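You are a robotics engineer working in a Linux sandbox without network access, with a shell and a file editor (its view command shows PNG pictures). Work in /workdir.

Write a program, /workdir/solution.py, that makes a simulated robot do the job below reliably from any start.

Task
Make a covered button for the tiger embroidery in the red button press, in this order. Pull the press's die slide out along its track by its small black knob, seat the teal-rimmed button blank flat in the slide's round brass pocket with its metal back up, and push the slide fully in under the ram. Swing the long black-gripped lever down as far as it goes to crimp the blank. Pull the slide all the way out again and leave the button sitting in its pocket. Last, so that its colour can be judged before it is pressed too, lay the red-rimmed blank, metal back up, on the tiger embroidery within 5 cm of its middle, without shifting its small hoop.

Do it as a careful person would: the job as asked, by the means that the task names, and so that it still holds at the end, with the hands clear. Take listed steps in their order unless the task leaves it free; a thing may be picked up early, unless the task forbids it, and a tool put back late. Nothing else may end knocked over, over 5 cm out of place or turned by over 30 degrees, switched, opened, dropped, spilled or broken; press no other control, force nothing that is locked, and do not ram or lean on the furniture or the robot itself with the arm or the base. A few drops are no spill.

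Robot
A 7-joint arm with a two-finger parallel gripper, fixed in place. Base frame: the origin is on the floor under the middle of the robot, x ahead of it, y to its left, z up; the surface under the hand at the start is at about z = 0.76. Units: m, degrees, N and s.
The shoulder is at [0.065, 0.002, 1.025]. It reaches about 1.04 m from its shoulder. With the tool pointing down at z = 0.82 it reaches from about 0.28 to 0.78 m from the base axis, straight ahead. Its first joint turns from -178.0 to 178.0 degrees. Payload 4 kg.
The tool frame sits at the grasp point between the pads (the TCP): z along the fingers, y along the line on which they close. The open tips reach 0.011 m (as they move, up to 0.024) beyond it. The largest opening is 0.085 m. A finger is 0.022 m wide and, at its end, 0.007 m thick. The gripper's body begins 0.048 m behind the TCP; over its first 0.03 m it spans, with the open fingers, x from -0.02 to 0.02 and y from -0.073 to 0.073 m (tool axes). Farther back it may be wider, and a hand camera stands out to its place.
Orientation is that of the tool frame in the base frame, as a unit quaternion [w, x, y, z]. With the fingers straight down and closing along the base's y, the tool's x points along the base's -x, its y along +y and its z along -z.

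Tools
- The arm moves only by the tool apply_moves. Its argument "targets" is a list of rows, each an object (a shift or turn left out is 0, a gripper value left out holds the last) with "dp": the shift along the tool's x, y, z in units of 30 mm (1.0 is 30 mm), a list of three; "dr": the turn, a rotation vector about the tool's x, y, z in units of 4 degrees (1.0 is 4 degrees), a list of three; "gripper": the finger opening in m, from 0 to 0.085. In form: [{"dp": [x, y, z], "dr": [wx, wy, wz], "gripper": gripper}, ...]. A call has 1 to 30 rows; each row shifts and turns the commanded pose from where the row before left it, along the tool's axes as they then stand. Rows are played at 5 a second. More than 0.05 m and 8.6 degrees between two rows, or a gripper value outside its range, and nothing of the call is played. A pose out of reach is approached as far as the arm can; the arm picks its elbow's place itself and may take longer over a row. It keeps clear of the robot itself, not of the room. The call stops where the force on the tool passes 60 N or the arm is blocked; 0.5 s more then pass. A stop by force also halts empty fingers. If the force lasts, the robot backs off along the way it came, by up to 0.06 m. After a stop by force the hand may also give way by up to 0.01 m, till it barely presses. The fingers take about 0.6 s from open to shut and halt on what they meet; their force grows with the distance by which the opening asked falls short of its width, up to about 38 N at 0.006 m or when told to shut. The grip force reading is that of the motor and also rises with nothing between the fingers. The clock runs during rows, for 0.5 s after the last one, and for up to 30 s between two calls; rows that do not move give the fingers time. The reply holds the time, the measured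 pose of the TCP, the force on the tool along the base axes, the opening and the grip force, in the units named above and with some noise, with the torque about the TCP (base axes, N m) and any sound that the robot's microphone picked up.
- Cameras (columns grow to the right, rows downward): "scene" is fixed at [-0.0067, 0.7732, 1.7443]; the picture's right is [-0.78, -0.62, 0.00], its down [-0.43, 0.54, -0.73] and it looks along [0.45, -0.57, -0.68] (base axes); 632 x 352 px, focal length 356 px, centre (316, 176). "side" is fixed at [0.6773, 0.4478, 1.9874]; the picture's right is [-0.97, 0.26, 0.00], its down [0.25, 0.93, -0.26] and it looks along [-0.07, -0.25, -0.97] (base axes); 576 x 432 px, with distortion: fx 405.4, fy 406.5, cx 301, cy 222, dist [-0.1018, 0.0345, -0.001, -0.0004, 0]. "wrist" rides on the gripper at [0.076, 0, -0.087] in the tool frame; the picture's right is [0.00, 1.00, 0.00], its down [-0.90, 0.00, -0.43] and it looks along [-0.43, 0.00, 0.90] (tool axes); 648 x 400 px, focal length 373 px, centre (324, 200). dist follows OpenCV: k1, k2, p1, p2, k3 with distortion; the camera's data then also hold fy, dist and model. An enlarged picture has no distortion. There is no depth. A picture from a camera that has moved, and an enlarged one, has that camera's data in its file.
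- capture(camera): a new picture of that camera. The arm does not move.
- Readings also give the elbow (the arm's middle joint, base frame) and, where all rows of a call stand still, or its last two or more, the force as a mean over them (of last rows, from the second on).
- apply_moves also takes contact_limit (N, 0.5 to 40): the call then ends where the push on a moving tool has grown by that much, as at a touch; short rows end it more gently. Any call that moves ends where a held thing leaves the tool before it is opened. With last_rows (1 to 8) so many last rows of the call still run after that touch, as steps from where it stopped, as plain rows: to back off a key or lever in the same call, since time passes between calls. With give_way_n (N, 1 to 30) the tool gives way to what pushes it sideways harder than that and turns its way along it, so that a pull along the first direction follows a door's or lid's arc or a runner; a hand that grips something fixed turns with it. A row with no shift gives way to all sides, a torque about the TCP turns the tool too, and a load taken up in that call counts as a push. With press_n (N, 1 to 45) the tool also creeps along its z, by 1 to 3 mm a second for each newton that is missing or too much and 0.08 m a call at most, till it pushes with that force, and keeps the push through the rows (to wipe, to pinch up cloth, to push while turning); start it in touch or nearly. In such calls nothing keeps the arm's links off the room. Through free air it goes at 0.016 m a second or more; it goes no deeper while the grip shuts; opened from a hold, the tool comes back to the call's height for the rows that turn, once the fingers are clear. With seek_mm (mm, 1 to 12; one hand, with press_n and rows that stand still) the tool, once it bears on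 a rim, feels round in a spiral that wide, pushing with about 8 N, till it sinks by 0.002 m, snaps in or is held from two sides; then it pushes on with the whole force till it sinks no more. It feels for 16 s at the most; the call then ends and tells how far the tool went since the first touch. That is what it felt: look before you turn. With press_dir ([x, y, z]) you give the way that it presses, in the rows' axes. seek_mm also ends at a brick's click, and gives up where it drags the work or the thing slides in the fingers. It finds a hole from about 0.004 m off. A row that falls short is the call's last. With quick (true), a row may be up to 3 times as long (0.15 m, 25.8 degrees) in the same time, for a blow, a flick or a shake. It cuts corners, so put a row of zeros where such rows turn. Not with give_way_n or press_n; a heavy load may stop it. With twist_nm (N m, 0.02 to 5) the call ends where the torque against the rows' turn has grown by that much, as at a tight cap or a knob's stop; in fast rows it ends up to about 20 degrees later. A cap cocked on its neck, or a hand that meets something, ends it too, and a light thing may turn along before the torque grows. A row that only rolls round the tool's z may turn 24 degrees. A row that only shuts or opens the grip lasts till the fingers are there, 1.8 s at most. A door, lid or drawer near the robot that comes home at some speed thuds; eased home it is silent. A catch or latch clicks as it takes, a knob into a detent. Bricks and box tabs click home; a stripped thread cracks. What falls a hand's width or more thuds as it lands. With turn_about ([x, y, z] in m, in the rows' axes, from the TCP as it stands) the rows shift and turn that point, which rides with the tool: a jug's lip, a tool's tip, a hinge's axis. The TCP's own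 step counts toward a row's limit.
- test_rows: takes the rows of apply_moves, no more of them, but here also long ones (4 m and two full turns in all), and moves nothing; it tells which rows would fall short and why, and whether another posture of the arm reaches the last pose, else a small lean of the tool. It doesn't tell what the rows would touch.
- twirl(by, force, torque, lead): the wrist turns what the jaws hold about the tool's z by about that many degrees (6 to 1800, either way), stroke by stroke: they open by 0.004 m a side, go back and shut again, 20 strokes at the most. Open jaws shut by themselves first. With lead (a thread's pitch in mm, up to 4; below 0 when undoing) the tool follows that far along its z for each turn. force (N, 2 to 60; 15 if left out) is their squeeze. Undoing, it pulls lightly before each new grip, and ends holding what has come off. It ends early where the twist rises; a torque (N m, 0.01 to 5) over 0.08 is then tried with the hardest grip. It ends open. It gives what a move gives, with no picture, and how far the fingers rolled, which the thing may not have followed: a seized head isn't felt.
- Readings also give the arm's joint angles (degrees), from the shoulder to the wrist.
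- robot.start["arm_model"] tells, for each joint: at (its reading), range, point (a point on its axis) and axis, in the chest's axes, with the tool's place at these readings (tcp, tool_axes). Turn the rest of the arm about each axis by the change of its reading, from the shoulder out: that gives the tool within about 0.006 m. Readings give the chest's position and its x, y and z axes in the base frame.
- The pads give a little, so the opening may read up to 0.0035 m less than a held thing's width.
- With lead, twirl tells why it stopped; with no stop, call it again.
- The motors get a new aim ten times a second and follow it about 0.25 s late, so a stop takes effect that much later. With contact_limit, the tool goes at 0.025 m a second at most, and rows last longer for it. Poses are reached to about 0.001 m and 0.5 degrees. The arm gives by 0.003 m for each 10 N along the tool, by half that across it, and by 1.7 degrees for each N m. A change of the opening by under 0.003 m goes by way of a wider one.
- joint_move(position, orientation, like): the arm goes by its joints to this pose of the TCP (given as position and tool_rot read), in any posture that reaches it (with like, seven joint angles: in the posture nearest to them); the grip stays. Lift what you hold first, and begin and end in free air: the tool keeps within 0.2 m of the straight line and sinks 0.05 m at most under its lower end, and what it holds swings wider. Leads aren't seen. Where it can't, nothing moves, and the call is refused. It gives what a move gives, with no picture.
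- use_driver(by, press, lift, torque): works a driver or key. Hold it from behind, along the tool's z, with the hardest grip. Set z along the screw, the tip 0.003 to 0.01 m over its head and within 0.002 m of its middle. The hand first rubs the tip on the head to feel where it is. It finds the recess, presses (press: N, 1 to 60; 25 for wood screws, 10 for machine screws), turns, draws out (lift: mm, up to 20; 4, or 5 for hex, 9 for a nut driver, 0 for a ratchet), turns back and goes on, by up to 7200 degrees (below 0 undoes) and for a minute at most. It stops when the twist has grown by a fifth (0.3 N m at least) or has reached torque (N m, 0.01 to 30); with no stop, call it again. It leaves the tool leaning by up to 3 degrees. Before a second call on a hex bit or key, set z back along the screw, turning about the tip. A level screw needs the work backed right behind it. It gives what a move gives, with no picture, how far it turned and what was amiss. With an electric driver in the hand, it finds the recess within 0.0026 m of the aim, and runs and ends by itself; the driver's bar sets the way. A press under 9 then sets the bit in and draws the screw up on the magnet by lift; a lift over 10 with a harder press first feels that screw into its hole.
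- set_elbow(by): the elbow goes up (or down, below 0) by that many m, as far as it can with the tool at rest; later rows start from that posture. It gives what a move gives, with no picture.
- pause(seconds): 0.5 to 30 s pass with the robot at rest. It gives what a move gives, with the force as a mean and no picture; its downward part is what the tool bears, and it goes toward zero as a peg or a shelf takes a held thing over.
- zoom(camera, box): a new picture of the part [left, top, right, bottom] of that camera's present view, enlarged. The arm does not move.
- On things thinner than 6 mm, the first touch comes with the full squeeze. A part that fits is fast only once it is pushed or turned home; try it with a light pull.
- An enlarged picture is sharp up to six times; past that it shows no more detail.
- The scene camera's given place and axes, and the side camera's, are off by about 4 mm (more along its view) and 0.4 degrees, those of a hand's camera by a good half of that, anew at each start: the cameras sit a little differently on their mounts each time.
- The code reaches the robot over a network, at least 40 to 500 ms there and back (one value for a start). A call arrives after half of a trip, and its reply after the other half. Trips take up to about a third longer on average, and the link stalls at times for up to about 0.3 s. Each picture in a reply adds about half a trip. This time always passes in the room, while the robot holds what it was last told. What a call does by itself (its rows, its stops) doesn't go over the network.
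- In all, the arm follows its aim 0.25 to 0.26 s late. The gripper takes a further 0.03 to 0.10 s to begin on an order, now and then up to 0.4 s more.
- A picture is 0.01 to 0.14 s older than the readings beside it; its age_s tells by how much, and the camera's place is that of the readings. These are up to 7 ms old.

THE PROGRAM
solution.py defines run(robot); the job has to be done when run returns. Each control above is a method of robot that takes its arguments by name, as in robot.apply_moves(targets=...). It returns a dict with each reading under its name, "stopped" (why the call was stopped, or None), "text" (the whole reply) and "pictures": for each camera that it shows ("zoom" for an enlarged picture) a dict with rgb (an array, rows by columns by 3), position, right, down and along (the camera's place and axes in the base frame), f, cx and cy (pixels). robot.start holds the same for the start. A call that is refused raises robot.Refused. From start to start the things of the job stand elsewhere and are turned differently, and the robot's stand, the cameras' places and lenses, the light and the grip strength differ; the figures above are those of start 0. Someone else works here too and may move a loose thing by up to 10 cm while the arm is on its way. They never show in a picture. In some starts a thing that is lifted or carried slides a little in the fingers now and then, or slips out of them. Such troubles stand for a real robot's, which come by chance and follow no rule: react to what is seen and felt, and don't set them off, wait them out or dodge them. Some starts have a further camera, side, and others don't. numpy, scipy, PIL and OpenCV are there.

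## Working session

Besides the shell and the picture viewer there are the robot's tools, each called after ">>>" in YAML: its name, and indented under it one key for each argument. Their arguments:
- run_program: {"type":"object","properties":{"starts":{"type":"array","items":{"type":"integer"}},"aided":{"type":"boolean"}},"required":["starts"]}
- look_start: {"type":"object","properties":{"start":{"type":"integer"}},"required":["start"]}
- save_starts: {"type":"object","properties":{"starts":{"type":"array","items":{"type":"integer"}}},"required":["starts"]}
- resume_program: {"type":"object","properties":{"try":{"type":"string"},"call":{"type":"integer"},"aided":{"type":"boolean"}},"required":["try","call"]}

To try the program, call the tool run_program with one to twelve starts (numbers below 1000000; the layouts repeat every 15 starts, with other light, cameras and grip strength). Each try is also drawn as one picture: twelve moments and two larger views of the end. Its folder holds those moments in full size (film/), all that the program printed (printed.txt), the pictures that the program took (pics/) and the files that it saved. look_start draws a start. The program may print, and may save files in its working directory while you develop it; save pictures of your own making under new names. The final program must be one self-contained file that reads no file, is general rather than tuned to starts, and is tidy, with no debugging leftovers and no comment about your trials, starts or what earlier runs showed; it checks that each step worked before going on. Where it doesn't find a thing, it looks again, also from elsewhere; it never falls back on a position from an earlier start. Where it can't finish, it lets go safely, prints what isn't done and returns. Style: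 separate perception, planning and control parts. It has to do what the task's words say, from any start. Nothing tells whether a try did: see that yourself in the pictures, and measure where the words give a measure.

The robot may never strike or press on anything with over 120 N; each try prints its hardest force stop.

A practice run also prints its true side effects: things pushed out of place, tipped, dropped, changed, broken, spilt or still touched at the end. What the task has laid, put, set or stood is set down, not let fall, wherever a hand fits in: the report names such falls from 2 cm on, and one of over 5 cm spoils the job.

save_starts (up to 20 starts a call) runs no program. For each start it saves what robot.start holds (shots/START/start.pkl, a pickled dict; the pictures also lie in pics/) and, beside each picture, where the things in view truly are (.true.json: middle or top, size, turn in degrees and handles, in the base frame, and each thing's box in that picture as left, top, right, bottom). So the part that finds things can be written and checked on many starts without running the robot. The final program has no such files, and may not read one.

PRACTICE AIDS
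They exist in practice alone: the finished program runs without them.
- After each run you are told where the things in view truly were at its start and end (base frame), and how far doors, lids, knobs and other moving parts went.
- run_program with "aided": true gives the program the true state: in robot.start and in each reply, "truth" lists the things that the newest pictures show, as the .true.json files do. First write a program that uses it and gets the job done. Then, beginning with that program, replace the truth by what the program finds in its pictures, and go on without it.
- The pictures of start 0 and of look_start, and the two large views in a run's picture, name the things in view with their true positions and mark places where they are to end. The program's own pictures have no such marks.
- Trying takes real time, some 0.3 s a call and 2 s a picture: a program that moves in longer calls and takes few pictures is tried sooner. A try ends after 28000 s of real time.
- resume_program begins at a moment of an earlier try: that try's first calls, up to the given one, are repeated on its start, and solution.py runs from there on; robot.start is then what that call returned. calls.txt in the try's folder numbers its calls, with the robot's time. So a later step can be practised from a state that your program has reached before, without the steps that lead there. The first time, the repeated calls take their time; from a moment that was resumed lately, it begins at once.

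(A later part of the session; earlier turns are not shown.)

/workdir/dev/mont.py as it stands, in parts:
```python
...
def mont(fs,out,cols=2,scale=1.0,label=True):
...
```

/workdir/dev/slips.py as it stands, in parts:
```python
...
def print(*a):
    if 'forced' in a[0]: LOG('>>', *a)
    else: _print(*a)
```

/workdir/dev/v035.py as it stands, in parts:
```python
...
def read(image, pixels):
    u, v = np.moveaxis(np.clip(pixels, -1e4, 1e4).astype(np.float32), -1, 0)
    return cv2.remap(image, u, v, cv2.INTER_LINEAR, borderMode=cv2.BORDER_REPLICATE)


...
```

View /workdir/pics/a.png

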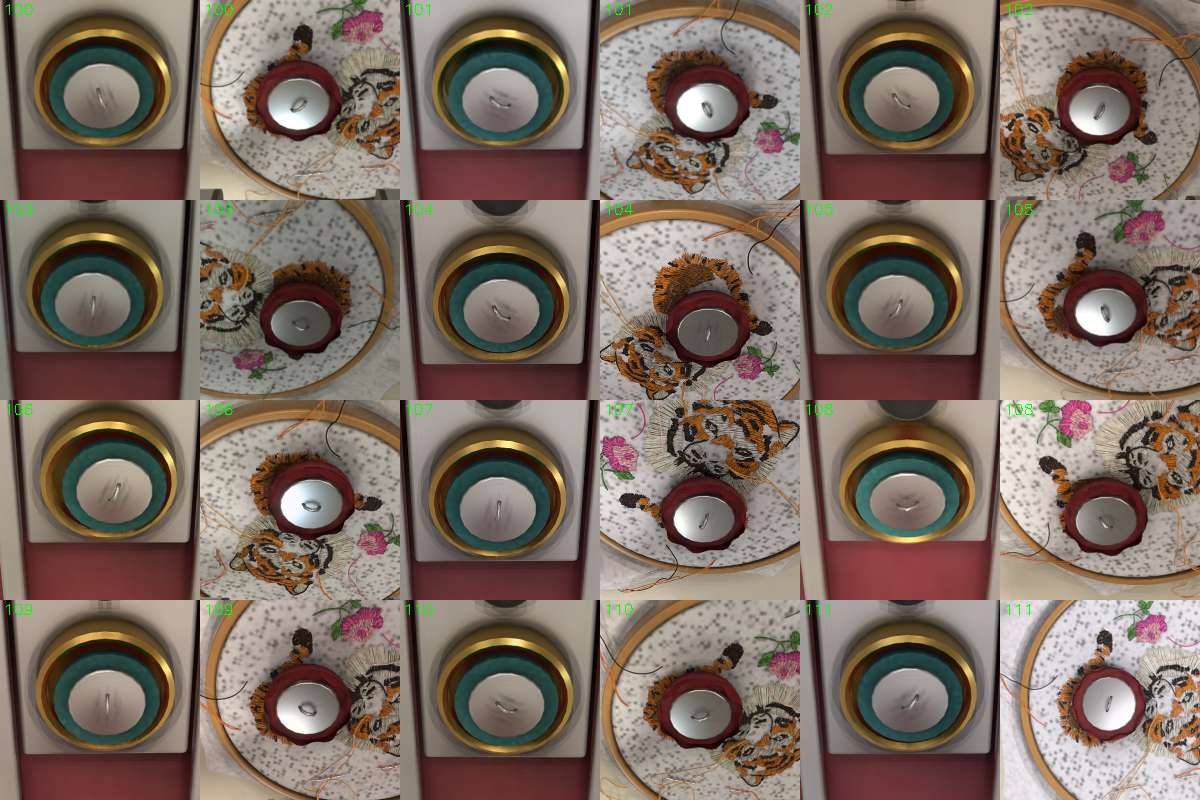

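>>> run_program:
  starts: [112,113,114,5002,12008,33009,70001,150003,300005,450012,600013,900014]

```text
start 112: the program ran to its end; ended at 287 s after 175 calls; force stops 0; side effects: none; picture: runs/036_start112/film.png
truly, at the start (base frame, m): die slide middle [0.502, -0.699, 0.78], slid to 0.0 (shut 0.0, open 0.08); button blank middle [0.212, -0.226, 0.767], turned -99.0 degrees; press die top [0.509, -0.707, 0.784], turned -135.0 degrees; press lever middle [0.504, -0.75, 0.984], turned to -0.0 degrees (shut 0.0, open 90.0); button blank middle [0.421, -0.052, 0.767], turned 124.0 degrees; tiger embroidery hoop middle [0.689, -0.114, 0.767], turned 173.0 degrees; floss cone middle [0.421, -0.378, 0.824], turned -135.0 degrees; winder crank middle [0.25, -0.505, 0.823], turned to 0.0 degrees (shut 0.0, open 360.0); winder chuck middle [0.343, -0.456, 0.806], turned to 0.0 degrees (shut 0.0, open 360.0)
truly, at the end (base frame, m): die slide middle [0.445, -0.643, 0.78], slid to 0.08 (shut 0.0, open 0.08); button blank middle [0.453, -0.649, 0.793], turned -150.0 degrees; press die top [0.453, -0.65, 0.784], turned -135.0 degrees; press lever middle [0.504, -0.75, 0.984], turned to -0.0 degrees (shut 0.0, open 90.0); button blank middle [0.669, -0.105, 0.779], turned -27.0 degrees; tiger embroidery hoop middle [0.689, -0.114, 0.767], turned 173.0 degrees; parked thread middle [0.643, -0.074, 0.772]; parked thread middle [0.643, -0.075, 0.772]; parked thread middle [0.646, -0.072, 0.772]; parked thread middle [0.651, -0.139, 0.77]; parked thread middle [0.664, -0.142, 0.772]; parked thread middle [0.642, -0.15, 0.769]; parked thread middle [0.692, -0.158, 0.772]; parked thread middle [0.694, -0.158, 0.772]; parked thread middle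 [0.713, -0.057, 0.771]; parked thread middle [0.727, -0.094, 0.773]
truly, parts that move: die slide slides from 0 (shut) to 80 (open) mm: 0 at the start, 0 to 80 on the way, 80 at the end; press lever turns from 0 (shut) to 90 (open) degrees: -0 at the start, -0 to 84.5 on the way, -0 at the end; winder crank turns from 0 (shut) to 360 (open) degrees: 0 at the start, 0 to 0 on the way, 0 at the end; winder chuck turns from 0 (shut) to 360 (open) degrees: 0 at the start, 0 to 0 on the way, 0 at the end; press ram slides from -1 (shut) to 31 (open) mm: 0 at the start, 0 to 28.2 on the way, 0 at the end; practice hoop screw turns from -360 (shut) to 0 (open) degrees: 0 at the start, 0 to 0 on the way, 0 at the end; hoop thumb screw turns from -360 (shut) to 360 (open) degrees: 0 at the start, 0 to 0 on the way, 0 at the end
Done: find the press.
Done: pull the slide out.
Setback (seat the teal blank in the pocket): the arm was stopped (stopped in row 19: the held thing left the tool; the commanded pose is now the measured one).
Done: seat the teal blank in the pocket.
Done: push the slide in.
Done: crimp the blank.
Done: pull the slide out again.
Done: lay the red blank on the embroidery.

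start 113: the program ran to its end; ended at 276 s after 151 calls; force stops 0; side effects: none; picture: runs/036_start113/film.png
truly, at the start (base frame, m): die slide middle [0.799, -0.14, 0.78], slid to 0.0 (shut 0.0, open 0.08); button blank middle [0.452, -0.037, 0.767], turned -135.0 degrees; press die top [0.81, -0.14, 0.784], turned -90.0 degrees; press lever middle [0.837, -0.174, 0.984], turned to -0.0 degrees (shut 0.0, open 90.0); button blank middle [0.417, 0.065, 0.767], turned -62.0 degrees; tiger embroidery hoop middle [0.605, 0.412, 0.767], turned -79.0 degrees; floss cone middle [0.515, 0.03, 0.824], turned -90.0 degrees; practice hoop middle [0.54, 0.202, 0.765], turned -70.0 degrees
truly, at the end (base frame, m): die slide middle [0.719, -0.14, 0.78], slid to 0.08 (shut 0.0, open 0.08); button blank middle [0.731, -0.141, 0.793], turned -135.0 degrees; press die top [0.73, -0.14, 0.784], turned -90.0 degrees; press lever middle [0.837, -0.174, 0.984], turned to -0.0 degrees (shut 0.0, open 90.0); button blank middle [0.597, 0.395, 0.779], turned -143.0 degrees; tiger embroidery hoop middle [0.605, 0.412, 0.767], turned -79.0 degrees; parked thread middle [0.581, 0.355, 0.772]; parked thread middle [0.579, 0.357, 0.772]; parked thread middle [0.583, 0.355, 0.772]; parked thread middle [0.579, 0.44, 0.776]; parked thread middle [0.64, 0.397, 0.772]; parked thread middle [0.642, 0.383, 0.77]; parked thread middle [0.544, 0.416, 0.771]; parked thread middle [0.575, 0.441, 0.773]; parked thread middle [0.654, 0.378, 0.769]; parked thread middle [0.646, 0.427, 0.774]
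truly, parts that move: die slide slides from 0 (shut) to 80 (open) mm: 0 at the start, 0 to 80 on the way, 80 at the end; press lever turns from 0 (shut) to 90 (open) degrees: -0 at the start, -0 to 84.6 on the way, -0 at the end; press ram slides from -1 (shut) to 31 (open) mm: 0 at the start, 0 to 28.2 on the way, 0 at the end; winder chuck turns from 0 (shut) to 360 (open) degrees: 0 at the start, 0 to 0 on the way, 0 at the end; winder crank turns from 0 (shut) to 360 (open) degrees: 0 at the start, 0 to 0 on the way, 0 at the end; bobbin box lid turns from 0 (shut) to 100 (open) degrees: -0 at the start, -0 to -0 on the way, -0 at the end; practice hoop screw turns from -360 (shut) to 0 (open) degrees: 0 at the start, 0 to 0 on the way, 0 at the end; needle tin lid turns from 0 (shut) to 120 (open) degrees: -0 at the start, -0 to -0 on the way, -0 at the end
Done: find the press.
Done: pull the slide out.
Done: seat the teal blank in the pocket.
Done: push the slide in.
Done: crimp the blank.
Done: pull the slide out again.
Setback (lay the red blank on the embroidery): the red blank is no longer where it was.
Done: lay the red blank on the embroidery.

start 114: the program ran to its end; ended at 263 s after 143 calls; force stops 0; side effects: none; picture: runs/036_start114/film.png
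truly, at the start (base frame, m): die slide middle [0.849, 0.01, 0.78], slid to 0.0 (shut 0.0, open 0.08); button blank middle [0.473, 0.033, 0.767], turned -132.0 degrees; press die top [0.86, 0.01, 0.784], turned -90.0 degrees; press lever middle [0.887, -0.024, 0.984], turned to -0.0 degrees (shut 0.0, open 90.0); button blank middle [0.421, 0.3, 0.767], turned -4.0 degrees; tiger embroidery hoop middle [0.651, 0.576, 0.767], turned -37.0 degrees; floss cone middle [0.565, 0.18, 0.824], turned -90.0 degrees; winder chuck middle [0.565, 0.07, 0.806], turned to 0.0 degrees (shut 0.0, open 360.0); winder crank middle [0.534, -0.03, 0.823], turned to 0.0 degrees (shut 0.0, open 360.0)
truly, at the end (base frame, m): die slide middle [0.769, 0.01, 0.78], slid to 0.08 (shut 0.0, open 0.08); button blank middle [0.779, 0.01, 0.793], turned -121.0 degrees; press die top [0.78, 0.01, 0.784], turned -90.0 degrees; press lever middle [0.887, -0.024, 0.984], turned to -0.0 degrees (shut 0.0, open 90.0); button blank middle [0.661, 0.553, 0.779], turned -31.0 degrees; tiger embroidery hoop middle [0.651, 0.576, 0.767], turned -37.0 degrees; parked thread middle [0.668, 0.518, 0.772]; parked thread middle [0.672, 0.518, 0.772]; parked thread middle [0.602, 0.538, 0.771]; parked thread middle [0.673, 0.519, 0.772]; parked thread middle [0.613, 0.579, 0.776]; parked thread middle [0.608, 0.577, 0.773]; parked thread middle [0.604, 0.585, 0.773]; parked thread middle [0.603, 0.589, 0.773]; linen cloth middle [0.609, 0.573, 0.764]; parked thread middle [0.612, 0.599, 0.772]
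truly, parts that move: die slide slides from 0 (shut) to 80 (open) mm: 0 at the start, 0 to 80 on the way, 80 at the end; press lever turns from 0 (shut) to 90 (open) degrees: -0 at the start, -0 to 84.6 on the way, -0 at the end; winder chuck turns from 0 (shut) to 360 (open) degrees: 0 at the start, 0 to 0 on the way, 0 at the end; winder crank turns from 0 (shut) to 360 (open) degrees: 0 at the start, 0 to 0 on the way, 0 at the end; press ram slides from -1 (shut) to 31 (open) mm: 0 at the start, 0 to 28.2 on the way, 0 at the end; bobbin box lid turns from 0 (shut) to 100 (open) degrees: -0 at the start, -0 to -0 on the way, -0 at the end; needle tin lid turns from 0 (shut) to 120 (open) degrees: -0 at the start, -0 to -0 on the way, -0 at the end
Done: find the press.
Done: pull the slide out.
Done: seat the teal blank in the pocket.
Done: push the slide in.
Done: crimp the blank.
Done: pull the slide out again.
Done: lay the red blank on the embroidery.

start 5002: the program ran to its end; ended at 279 s after 151 calls; force stops 0; side effects: none; picture: runs/036_start5002/film.png
truly, at the start (base frame, m): die slide middle [0.502, -0.699, 0.78], slid to 0.0 (shut 0.0, open 0.08); button blank middle [0.212, -0.226, 0.767], turned -99.0 degrees; press die top [0.509, -0.707, 0.784], turned -135.0 degrees; press lever middle [0.504, -0.75, 0.984], turned to -0.0 degrees (shut 0.0, open 90.0); button blank middle [0.421, -0.052, 0.767], turned 124.0 degrees; tiger embroidery hoop middle [0.689, -0.114, 0.767], turned 173.0 degrees; winder crank middle [0.25, -0.505, 0.823], turned to 0.0 degrees (shut 0.0, open 360.0)
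truly, at the end (base frame, m): die slide middle [0.445, -0.643, 0.78], slid to 0.08 (shut 0.0, open 0.08); button blank middle [0.452, -0.649, 0.793], turned 110.0 degrees; press die top [0.453, -0.65, 0.784], turned -135.0 degrees; press lever middle [0.504, -0.75, 0.984], turned to -0.0 degrees (shut 0.0, open 90.0); button blank middle [0.669, -0.102, 0.779], turned -26.0 degrees; tiger embroidery hoop middle [0.689, -0.114, 0.767], turned 173.0 degrees; parked thread middle [0.664, -0.142, 0.772]; parked thread middle [0.651, -0.139, 0.77]; parked thread middle [0.642, -0.15, 0.769]; parked thread middle [0.643, -0.074, 0.772]; parked thread middle [0.643, -0.075, 0.772]; parked thread middle [0.646, -0.072, 0.772]; parked thread middle [0.692, -0.158, 0.772]; parked thread middle [0.694, -0.158, 0.772]; hoop thumb screw middle [0.707, -0.174, 0.769], turned to 0.0 degrees (shut -360.0, open 360.0); parked thread middle [0.727, -0.094, 0.773]
truly, parts that move: die slide slides from 0 (shut) to 80 (open) mm: 0 at the start, 0 to 80 on the way, 80 at the end; press lever turns from 0 (shut) to 90 (open) degrees: -0 at the start, -0 to 84.5 on the way, -0 at the end; winder crank turns from 0 (shut) to 360 (open) degrees: 0 at the start, 0 to 0 on the way, 0 at the end; press ram slides from -1 (shut) to 31 (open) mm: 0 at the start, 0 to 28.2 on the way, 0 at the end; winder chuck turns from 0 (shut) to 360 (open) degrees: 0 at the start, 0 to 0 on the way, 0 at the end; bobbin box lid turns from 0 (shut) to 100 (open) degrees: -0 at the start, -0 to -0 on the way, -0 at the end; hoop thumb screw turns from -360 (shut) to 360 (open) degrees: 0 at the start, 0 to 0 on the way, 0 at the end
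Done: find the press.
Done: pull the slide out.
Done: seat the teal blank in the pocket.
Done: push the slide in.
Done: crimp the blank.
Done: pull the slide out again.
Done: lay the red blank on the embroidery.

start 12008: the program ran to its end; ended at 255 s after 148 calls; force stops 0; side effects: none; picture: runs/036_start12008/film.png
truly, at the start (base frame, m): die slide middle [0.799, -0.14, 0.78], slid to 0.0 (shut 0.0, open 0.08); button blank middle [0.452, -0.037, 0.767], turned -135.0 degrees; press die top [0.81, -0.14, 0.784], turned -90.0 degrees; press lever middle [0.837, -0.174, 0.984], turned to -0.0 degrees (shut 0.0, open 90.0); button blank middle [0.417, 0.065, 0.767], turned -62.0 degrees; tiger embroidery hoop middle [0.605, 0.412, 0.767], turned -79.0 degrees; practice hoop middle [0.54, 0.202, 0.765], turned -70.0 degrees; floss cone middle [0.515, 0.03, 0.824], turned -90.0 degrees; practice hoop screw middle [0.617, 0.223, 0.765], turned to 0.0 degrees (shut -360.0, open 0.0)
truly, at the end (base frame, m): die slide middle [0.719, -0.14, 0.78], slid to 0.08 (shut 0.0, open 0.08); button blank middle [0.731, -0.14, 0.793], turned -134.0 degrees; press die top [0.73, -0.14, 0.784], turned -90.0 degrees; press lever middle [0.837, -0.174, 0.984], turned to -0.0 degrees (shut 0.0, open 90.0); button blank middle [0.598, 0.387, 0.779], turned 60.0 degrees; tiger embroidery hoop middle [0.605, 0.412, 0.767], turned -79.0 degrees; parked thread middle [0.581, 0.355, 0.772]; parked thread middle [0.579, 0.357, 0.772]; parked thread middle [0.583, 0.355, 0.772]; parked thread middle [0.579, 0.44, 0.776]; parked thread middle [0.64, 0.397, 0.772]; parked thread middle [0.642, 0.383, 0.77]; parked thread middle [0.544, 0.416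, 0.771]; parked thread middle [0.575, 0.441, 0.773]; parked thread middle [0.646, 0.427, 0.774]; parked thread middle [0.576, 0.45, 0.773]
truly, parts that move: die slide slides from 0 (shut) to 80 (open) mm: 0 at the start, 0 to 80 on the way, 80 at the end; press lever turns from 0 (shut) to 90 (open) degrees: -0 at the start, -0 to 84.5 on the way, -0 at the end; practice hoop screw turns from -360 (shut) to 0 (open) degrees: 0 at the start, 0 to 0 on the way, 0 at the end; press ram slides from -1 (shut) to 31 (open) mm: 0 at the start, 0 to 28.2 on the way, 0 at the end; winder chuck turns from 0 (shut) to 360 (open) degrees: 0 at the start, 0 to 0 on the way, 0 at the end; winder crank turns from 0 (shut) to 360 (open) degrees: 0 at the start, 0 to 0 on the way, 0 at the end; bobbin box lid turns from 0 (shut) to 100 (open) degrees: -0 at the start, -0 to -0 on the way, -0 at the end; hoop thumb screw turns from -360 (shut) to 360 (open) degrees: -0 at the start, -0 to -0 on the way, -0 at the end
Done: find the press.
Done: pull the slide out.
Done: seat the teal blank in the pocket.
Done: push the slide in.
Done: crimp the blank.
Done: pull the slide out again.
Done: lay the red blank on the embroidery.

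start 33009: the program ran to its end; ended at 272 s after 148 calls; force stops 0; side effects: none; picture: runs/036_start33009/film.png
truly, at the start (base frame, m): die slide middle [0.849, 0.01, 0.78], slid to 0.0 (shut 0.0, open 0.08); button blank middle [0.473, 0.033, 0.767], turned -132.0 degrees; press die top [0.86, 0.01, 0.784], turned -90.0 degrees; press lever middle [0.887, -0.024, 0.984], turned to -0.0 degrees (shut 0.0, open 90.0); button blank middle [0.421, 0.3, 0.767], turned -4.0 degrees; tiger embroidery hoop middle [0.651, 0.576, 0.767], turned -37.0 degrees; floss cone middle [0.565, 0.18, 0.824], turned -90.0 degrees
truly, at the end (base frame, m): die slide middle [0.769, 0.01, 0.78], slid to 0.08 (shut 0.0, open 0.08); button blank middle [0.78, 0.009, 0.793], turned -121.0 degrees; press die top [0.78, 0.01, 0.784], turned -90.0 degrees; press lever middle [0.887, -0.024, 0.984], turned to -0.0 degrees (shut 0.0, open 90.0); button blank middle [0.655, 0.552, 0.779], turned -40.0 degrees; tiger embroidery hoop middle [0.651, 0.576, 0.767], turned -37.0 degrees; parked thread middle [0.668, 0.518, 0.772]; parked thread middle [0.672, 0.518, 0.772]; parked thread middle [0.673, 0.519, 0.772]; parked thread middle [0.603, 0.538, 0.771]; parked thread middle [0.613, 0.58, 0.776]; parked thread middle [0.608, 0.577, 0.773]; parked thread middle [0.604, 0.586, 0.773]; parked thread middle [0.603, 0.589, 0.773]; linen cloth middle [0.609, 0.573, 0.764]; parked thread middle [0.612, 0.599, 0.772]
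truly, parts that move: die slide slides from 0 (shut) to 80 (open) mm: 0 at the start, 0 to 80 on the way, 80 at the end; press lever turns from 0 (shut) to 90 (open) degrees: -0 at the start, -0 to 84.5 on the way, -0 at the end; winder chuck turns from 0 (shut) to 360 (open) degrees: 0 at the start, 0 to 0 on the way, 0 at the end; winder crank turns from 0 (shut) to 360 (open) degrees: 0 at the start, 0 to 0 on the way, 0 at the end; press ram slides from -1 (shut) to 31 (open) mm: 0 at the start, 0 to 28.1 on the way, 0 at the end; bobbin box lid turns from 0 (shut) to 100 (open) degrees: -0 at the start, -0 to -0 on the way, -0 at the end; hoop thumb screw turns from -360 (shut) to 360 (open) degrees: 0 at the start, 0 to 0 on the way, 0 at the end; needle tin lid turns from 0 (shut) to 120 (open) degrees: -0 at the start, -0 to -0 on the way, -0 at the end
Done: find the press.
Done: pull the slide out.
Done: seat the teal blank in the pocket.
Done: push the slide in.
Done: crimp the blank.
Done: pull the slide out again.
Done: lay the red blank on the embroidery.

start 70001: the program ran to its end; ended at 259 s after 152 calls; force stops 0; side effects: none; picture: runs/036_start70001/film.png
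truly, at the start (base frame, m): die slide middle [0.799, -0.19, 0.78], slid to 0.0 (shut 0.0, open 0.08); button blank middle [0.361, -0.117, 0.767], turned -6.0 degrees; press die top [0.81, -0.19, 0.784], turned -90.0 degrees; press lever middle [0.837, -0.224, 0.984], turned to -0.0 degrees (shut 0.0, open 90.0); button blank middle [0.307, 0.118, 0.767], turned -28.0 degrees; tiger embroidery hoop middle [0.614, 0.551, 0.767], turned -90.0 degrees; floss cone middle [0.515, -0.02, 0.824], turned -90.0 degrees; practice hoop middle [0.54, 0.152, 0.765], turned -70.0 degrees
truly, at the end (base frame, m): die slide middle [0.719, -0.19, 0.78], slid to 0.08 (shut 0.0, open 0.08); button blank middle [0.73, -0.189, 0.793], turned -113.0 degrees; press die top [0.73, -0.19, 0.784], turned -90.0 degrees; press lever middle [0.837, -0.224, 0.984], turned to -0.0 degrees (shut 0.0, open 90.0); button blank middle [0.602, 0.531, 0.779], turned -103.0 degrees; tiger embroidery hoop middle [0.614, 0.551, 0.767], turned -90.0 degrees; parked thread middle [0.579, 0.5, 0.772]; parked thread middle [0.577, 0.503, 0.772]; parked thread middle [0.581, 0.5, 0.772]; parked thread middle [0.644, 0.517, 0.77]; parked thread middle [0.645, 0.531, 0.772]; parked thread middle [0.594, 0.584, 0.776]; parked thread middle [0.656, 0.509, 0.769]; parked thread middle [0.554, 0.568, 0.771]; parked thread middle [0.589, 0.587, 0.773]; parked thread middle [0.657, 0.558, 0.772]
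truly, parts that move: die slide slides from 0 (shut) to 80 (open) mm: 0 at the start, 0 to 80 on the way, 80 at the end; press lever turns from 0 (shut) to 90 (open) degrees: -0 at the start, -0 to 84.6 on the way, -0 at the end; press ram slides from -1 (shut) to 31 (open) mm: 0 at the start, 0 to 28.2 on the way, 0 at the end; winder crank turns from 0 (shut) to 360 (open) degrees: 0 at the start, 0 to 0 on the way, 0 at the end; winder chuck turns from 0 (shut) to 360 (open) degrees: 0 at the start, 0 to 0 on the way, 0 at the end; hoop thumb screw turns from -360 (shut) to 360 (open) degrees: -0 at the start, -0 to -0 on the way, -0 at the end
Done: find the press.
Done: pull the slide out.
Done: seat the teal blank in the pocket.
Done: push the slide in.
Done: crimp the blank.
Done: pull the slide out again.
Done: lay the red blank on the embroidery.

start 150003: the program ran to its end; ended at 242 s after 144 calls; force stops 0; side effects: none; picture: runs/036_start150003/film.png
truly, at the start (base frame, m): die slide middle [0.466, -0.735, 0.78], slid to 0.0 (shut 0.0, open 0.08); button blank middle [0.14, -0.305, 0.767], turned 88.0 degrees; press die top [0.474, -0.742, 0.784], turned -135.0 degrees; press lever middle [0.469, -0.785, 0.984], turned to -0.0 degrees (shut 0.0, open 90.0); button blank middle [0.322, -0.309, 0.767], turned -68.0 degrees; tiger embroidery hoop middle [0.687, 0.019, 0.767], turned 12.0 degrees; winder crank middle [0.215, -0.54, 0.823], turned to 0.0 degrees (shut 0.0, open 360.0); winder chuck middle [0.308, -0.491, 0.806], turned to 0.0 degrees (shut 0.0, open 360.0)
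truly, at the end (base frame, m): die slide middle [0.41, -0.678, 0.78], slid to 0.08 (shut 0.0, open 0.08); button blank middle [0.417, -0.686, 0.793], turned -33.0 degrees; press die top [0.417, -0.686, 0.784], turned -135.0 degrees; press lever middle [0.469, -0.785, 0.984], turned to -0.0 degrees (shut 0.0, open 90.0); button blank middle [0.703, 0.01, 0.779], turned 75.0 degrees; tiger embroidery hoop middle [0.687, 0.019, 0.767], turned 12.0 degrees; parked thread middle [0.659, -0.008, 0.776]; parked thread middle [0.645, -0.009, 0.773]; parked thread middle [0.658, -0.013, 0.773]; parked thread middle [0.648, -0.01, 0.772]; parked thread middle [0.644, 0.004, 0.772]; parked thread middle [0.684, -0.043, 0.771]; linen cloth middle [0.661, -0.015, 0.764]; parked thread middle [0.672, 0.059, 0.772]; parked thread middle [0.672, 0.059, 0.771]; parked thread middle [0.701, 0.053, 0.772]
truly, parts that move: die slide slides from 0 (shut) to 80 (open) mm: 0 at the start, 0 to 80 on the way, 80 at the end; press lever turns from 0 (shut) to 90 (open) degrees: -0 at the start, -0 to 84.6 on the way, -0 at the end; winder crank turns from 0 (shut) to 360 (open) degrees: 0 at the start, 0 to 0 on the way, 0 at the end; winder chuck turns from 0 (shut) to 360 (open) degrees: 0 at the start, 0 to 0 on the way, 0 at the end; press ram slides from -1 (shut) to 31 (open) mm: 0 at the start, 0 to 28.2 on the way, 0 at the end; bobbin box lid turns from 0 (shut) to 100 (open) degrees: -0 at the start, -0 to -0 on the way, -0 at the end
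Done: find the press.
Done: pull the slide out.
Done: seat the teal blank in the pocket.
Done: push the slide in.
Done: crimp the blank.
Done: pull the slide out again.
Done: lay the red blank on the embroidery.

start 300005: the program ran to its end; ended at 345 s after 160 calls; force stops 0; side effects: none; picture: runs/036_start300005/film.png
truly, at the start (base frame, m): die slide middle [0.849, 0.01, 0.78], slid to 0.0 (shut 0.0, open 0.08); button blank middle [0.507, 0.059, 0.767], turned 66.0 degrees; press die top [0.86, 0.01, 0.784], turned -90.0 degrees; press lever middle [0.887, -0.024, 0.984], turned to -0.0 degrees (shut 0.0, open 90.0); button blank middle [0.357, 0.324, 0.767], turned -7.0 degrees; tiger embroidery hoop middle [0.528, 0.566, 0.767], turned -16.0 degrees; winder crank middle [0.534, -0.03, 0.823], turned to 0.0 degrees (shut 0.0, open 360.0)
truly, at the end (base frame, m): die slide middle [0.769, 0.01, 0.78], slid to 0.08 (shut 0.0, open 0.08); button blank middle [0.78, 0.009, 0.793], turned -62.0 degrees; press die top [0.78, 0.01, 0.784], turned -90.0 degrees; press lever middle [0.887, -0.024, 0.984], turned to -0.0 degrees (shut 0.0, open 90.0); button blank middle [0.542, 0.547, 0.779], turned -131.0 degrees; tiger embroidery hoop middle [0.528, 0.566, 0.767], turned -16.0 degrees; parked thread middle [0.49, 0.556, 0.776]; parked thread middle [0.495, 0.513, 0.771]; parked thread middle [0.487, 0.552, 0.773]; parked thread middle [0.564, 0.518, 0.772]; parked thread middle [0.479, 0.558, 0.773]; parked thread middle [0.567, 0.519, 0.772]; parked thread middle [0.478, 0.561, 0.773]; parked thread middle [0.568, 0.52, 0.772]; parked thread middle [0.483, 0.575, 0.772]; linen cloth middle [0.489, 0.548, 0.764]
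truly, parts that move: die slide slides from 0 (shut) to 80 (open) mm: 0 at the start, 0 to 80 on the way, 80 at the end; press lever turns from 0 (shut) to 90 (open) degrees: -0 at the start, -0 to 84.5 on the way, -0 at the end; winder crank turns from 0 (shut) to 360 (open) degrees: 0 at the start, 0 to 0 on the way, 0 at the end; press ram slides from -1 (shut) to 31 (open) mm: 0 at the start, 0 to 28.1 on the way, 0 at the end; winder chuck turns from 0 (shut) to 360 (open) degrees: 0 at the start, 0 to 0 on the way, 0 at the end; bobbin box lid turns from 0 (shut) to 100 (open) degrees: -0 at the start, -0 to -0 on the way, -0 at the end; hoop thumb screw turns from -360 (shut) to 360 (open) degrees: -0 at the start, -0 to -0 on the way, -0 at the end
Done: find the press.
Done: pull the slide out.
Setback (seat the teal blank in the pocket): the arm was stopped (stopped in row 21: the held thing left the tool; the commanded pose is now the measured one).
Done: seat the teal blank in the pocket.
Done: push the slide in.
Done: crimp the blank.
Done: pull the slide out again.
Done: lay the red blank on the embroidery.

start 450012: the program ran to its end; ended at 278 s after 160 calls; force stops 0; side effects: none; picture: runs/036_start450012/film.png
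truly, at the start (base frame, m): die slide middle [0.799, -0.14, 0.78], slid to 0.0 (shut 0.0, open 0.08); button blank middle [0.271, -0.037, 0.767], turned -136.0 degrees; press die top [0.81, -0.14, 0.784], turned -90.0 degrees; press lever middle [0.837, -0.174, 0.984], turned to -0.0 degrees (shut 0.0, open 90.0); button blank middle [0.382, 0.188, 0.767], turned 10.0 degrees; tiger embroidery hoop middle [0.56, 0.431, 0.767], turned -132.0 degrees; floss cone middle [0.515, 0.03, 0.824], turned -90.0 degrees; winder chuck middle [0.515, -0.08, 0.806], turned to 0.0 degrees (shut 0.0, open 360.0); winder crank middle [0.484, -0.18, 0.823], turned to 0.0 degrees (shut 0.0, open 360.0)
truly, at the end (base frame, m): die slide middle [0.719, -0.14, 0.78], slid to 0.08 (shut 0.0, open 0.08); button blank middle [0.729, -0.14, 0.793], turned 64.0 degrees; press die top [0.73, -0.14, 0.784], turned -90.0 degrees; press lever middle [0.837, -0.174, 0.984], turned to -0.0 degrees (shut 0.0, open 90.0); button blank middle [0.537, 0.424, 0.779], turned -124.0 degrees; tiger embroidery hoop middle [0.56, 0.431, 0.767], turned -132.0 degrees; parked thread middle [0.569, 0.394, 0.772]; parked thread middle [0.56, 0.385, 0.77]; parked thread middle [0.5, 0.416, 0.772]; parked thread middle [0.563, 0.372, 0.769]; parked thread middle [0.501, 0.415, 0.772]; parked thread middle [0.501, 0.42, 0.772]; parked thread middle [0.597, 0.407, 0.774]; parked thread middle [0.597, 0.408, 0.773]; parked thread middle [0.565, 0.474, 0.773]; hoop thumb screw middle [0.619, 0.41, 0.769], turned to -0.0 degrees (shut -360.0, open 360.0)
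truly, parts that move: die slide slides from 0 (shut) to 80 (open) mm: 0 at the start, 0 to 80 on the way, 80 at the end; press lever turns from 0 (shut) to 90 (open) degrees: -0 at the start, -0 to 84.5 on the way, -0 at the end; winder chuck turns from 0 (shut) to 360 (open) degrees: 0 at the start, 0 to 0 on the way, 0 at the end; winder crank turns from 0 (shut) to 360 (open) degrees: 0 at the start, 0 to 0 on the way, 0 at the end; press ram slides from -1 (shut) to 31 (open) mm: 0 at the start, 0 to 28.1 on the way, 0 at the end; bobbin box lid turns from 0 (shut) to 100 (open) degrees: -0 at the start, -0 to -0 on the way, -0 at the end; needle tin lid turns from 0 (shut) to 120 (open) degrees: -0 at the start, -0 to -0 on the way, -0 at the end; hoop thumb screw turns from -360 (shut) to 360 (open) degrees: -0 at the start, -0 to -0 on the way, -0 at the end
Done: find the press.
Done: pull the slide out.
Setback (seat the teal blank in the pocket): the teal blank is no longer where it was.
Done: seat the teal blank in the pocket.
Done: push the slide in.
Done: crimp the blank.
Done: pull the slide out again.
Done: lay the red blank on the embroidery.

start 600013: the program ran to its end; ended at 366 s after 171 calls; force stops 0; side effects: none; picture: runs/036_start600013/film.png
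truly, at the start (base frame, m): die slide middle [0.849, 0.01, 0.78], slid to 0.0 (shut 0.0, open 0.08); button blank middle [0.36, 0.03, 0.767], turned -46.0 degrees; press die top [0.86, 0.01, 0.784], turned -90.0 degrees; press lever middle [0.887, -0.024, 0.984], turned to -0.0 degrees (shut 0.0, open 90.0); button blank middle [0.369, 0.284, 0.767], turned -68.0 degrees; tiger embroidery hoop middle [0.529, 0.604, 0.767], turned -170.0 degrees; winder crank middle [0.534, -0.03, 0.823], turned to 0.0 degrees (shut 0.0, open 360.0); winder chuck middle [0.565, 0.07, 0.806], turned to 0.0 degrees (shut 0.0, open 360.0)
truly, at the end (base frame, m): die slide middle [0.769, 0.01, 0.78], slid to 0.08 (shut 0.0, open 0.08); button blank middle [0.779, 0.01, 0.793], turned -23.0 degrees; press die top [0.78, 0.01, 0.784], turned -90.0 degrees; press lever middle [0.887, -0.024, 0.984], turned to -0.0 degrees (shut 0.0, open 90.0); button blank middle [0.507, 0.617, 0.779], turned 143.0 degrees; tiger embroidery hoop middle [0.529, 0.604, 0.767], turned -170.0 degrees; parked thread middle [0.545, 0.563, 0.774]; parked thread middle [0.515, 0.569, 0.772]; parked thread middle [0.544, 0.563, 0.773]; parked thread middle [0.501, 0.568, 0.77]; parked thread middle [0.495, 0.555, 0.769]; hoop thumb screw middle [0.563, 0.552, 0.769], turned to -0.0 degrees (shut -360.0, open 360.0); parked thread middle [0.558, 0.63, 0.776]; parked thread middle [0.573, 0.617, 0.772]; parked thread middle [0.473, 0.629, 0.772]; parked thread middle [0.473, 0.627, 0.772]
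truly, parts that move: die slide slides from 0 (shut) to 80 (open) mm: 0 at the start, 0 to 80 on the way, 80 at the end; press lever turns from 0 (shut) to 90 (open) degrees: -0 at the start, -0 to 84.6 on the way, -0 at the end; winder crank turns from 0 (shut) to 360 (open) degrees: 0 at the start, 0 to 0 on the way, 0 at the end; winder chuck turns from 0 (shut) to 360 (open) degrees: 0 at the start, 0 to 0 on the way, 0 at the end; press ram slides from -1 (shut) to 31 (open) mm: 0 at the start, 0 to 28.2 on the way, 0 at the end; bobbin box lid turns from 0 (shut) to 100 (open) degrees: -0 at the start, -0 to -0 on the way, -0 at the end; hoop thumb screw turns from -360 (shut) to 360 (open) degrees: -0 at the start, -0 to -0 on the way, -0 at the end
Done: find the press.
Done: pull the slide out.
Setback (seat the teal blank in the pocket): the arm was stopped (stopped in row 21: the held thing left the tool; the commanded pose is now the measured one).
Done: seat the teal blank in the pocket.
Done: push the slide in.
Done: crimp the blank.
Done: pull the slide out again.
Done: lay the red blank on the embroidery.

start 900014: the program ran to its end; ended at 239 s after 146 calls; force stops 0; side effects: none; picture: runs/036_start900014/film.png
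truly, at the start (base frame, m): die slide middle [0.502, -0.699, 0.78], slid to 0.0 (shut 0.0, open 0.08); button blank middle [0.155, -0.319, 0.767], turned 166.0 degrees; press die top [0.509, -0.707, 0.784], turned -135.0 degrees; press lever middle [0.504, -0.75, 0.984], turned to -0.0 degrees (shut 0.0, open 90.0); button blank middle [0.388, -0.106, 0.767], turned -27.0 degrees; tiger embroidery hoop middle [0.769, 0.166, 0.767], turned -139.0 degrees; floss cone middle [0.421, -0.378, 0.824], turned -135.0 degrees; winder crank middle [0.25, -0.505, 0.823], turned to 0.0 degrees (shut 0.0, open 360.0); winder chuck middle [0.343, -0.456, 0.806], turned to 0.0 degrees (shut 0.0, open 360.0)
truly, at the end (base frame, m): die slide middle [0.445, -0.643, 0.78], slid to 0.08 (shut 0.0, open 0.08); button blank middle [0.454, -0.65, 0.793], turned 5.0 degrees; press die top [0.453, -0.65, 0.784], turned -135.0 degrees; press lever middle [0.504, -0.75, 0.984], turned to -0.0 degrees (shut 0.0, open 90.0); button blank middle [0.747, 0.163, 0.779], turned -147.0 degrees; tiger embroidery hoop middle [0.769, 0.166, 0.767], turned -139.0 degrees; parked thread middle [0.708, 0.158, 0.772]; parked thread middle [0.709, 0.161, 0.772]; parked thread middle [0.709, 0.157, 0.772]; parked thread middle [0.774, 0.128, 0.772]; parked thread middle [0.763, 0.12, 0.77]; parked thread middle [0.765, 0.106, 0.769]; parked thread middle [0.802, 0.138, 0.772]; parked thread middle [0.802, 0.138, 0.771]; parked thread middle [0.779, 0.207, 0.773]; parked thread middle [0.742, 0.221, 0.771]
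truly, parts that move: die slide slides from 0 (shut) to 80 (open) mm: 0 at the start, 0 to 80 on the way, 80 at the end; press lever turns from 0 (shut) to 90 (open) degrees: -0 at the start, -0 to 84.4 on the way, -0 at the end; winder crank turns from 0 (shut) to 360 (open) degrees: 0 at the start, 0 to 0 on the way, 0 at the end; winder chuck turns from 0 (shut) to 360 (open) degrees: 0 at the start, 0 to 0 on the way, 0 at the end; press ram slides from -1 (shut) to 31 (open) mm: 0 at the start, 0 to 28.1 on the way, 0 at the end; bobbin box lid turns from 0 (shut) to 100 (open) degrees: -0 at the start, -0 to -0 on the way, -0 at the end; hoop thumb screw turns from -360 (shut) to 360 (open) degrees: -0 at the start, -0 to -0 on the way, -0 at the end
Done: find the press.
Done: pull the slide out.
Done: seat the teal blank in the pocket.
Done: push the slide in.
Done: crimp the blank.
Done: pull the slide out again.
Done: lay the red blank on the embroidery.
```

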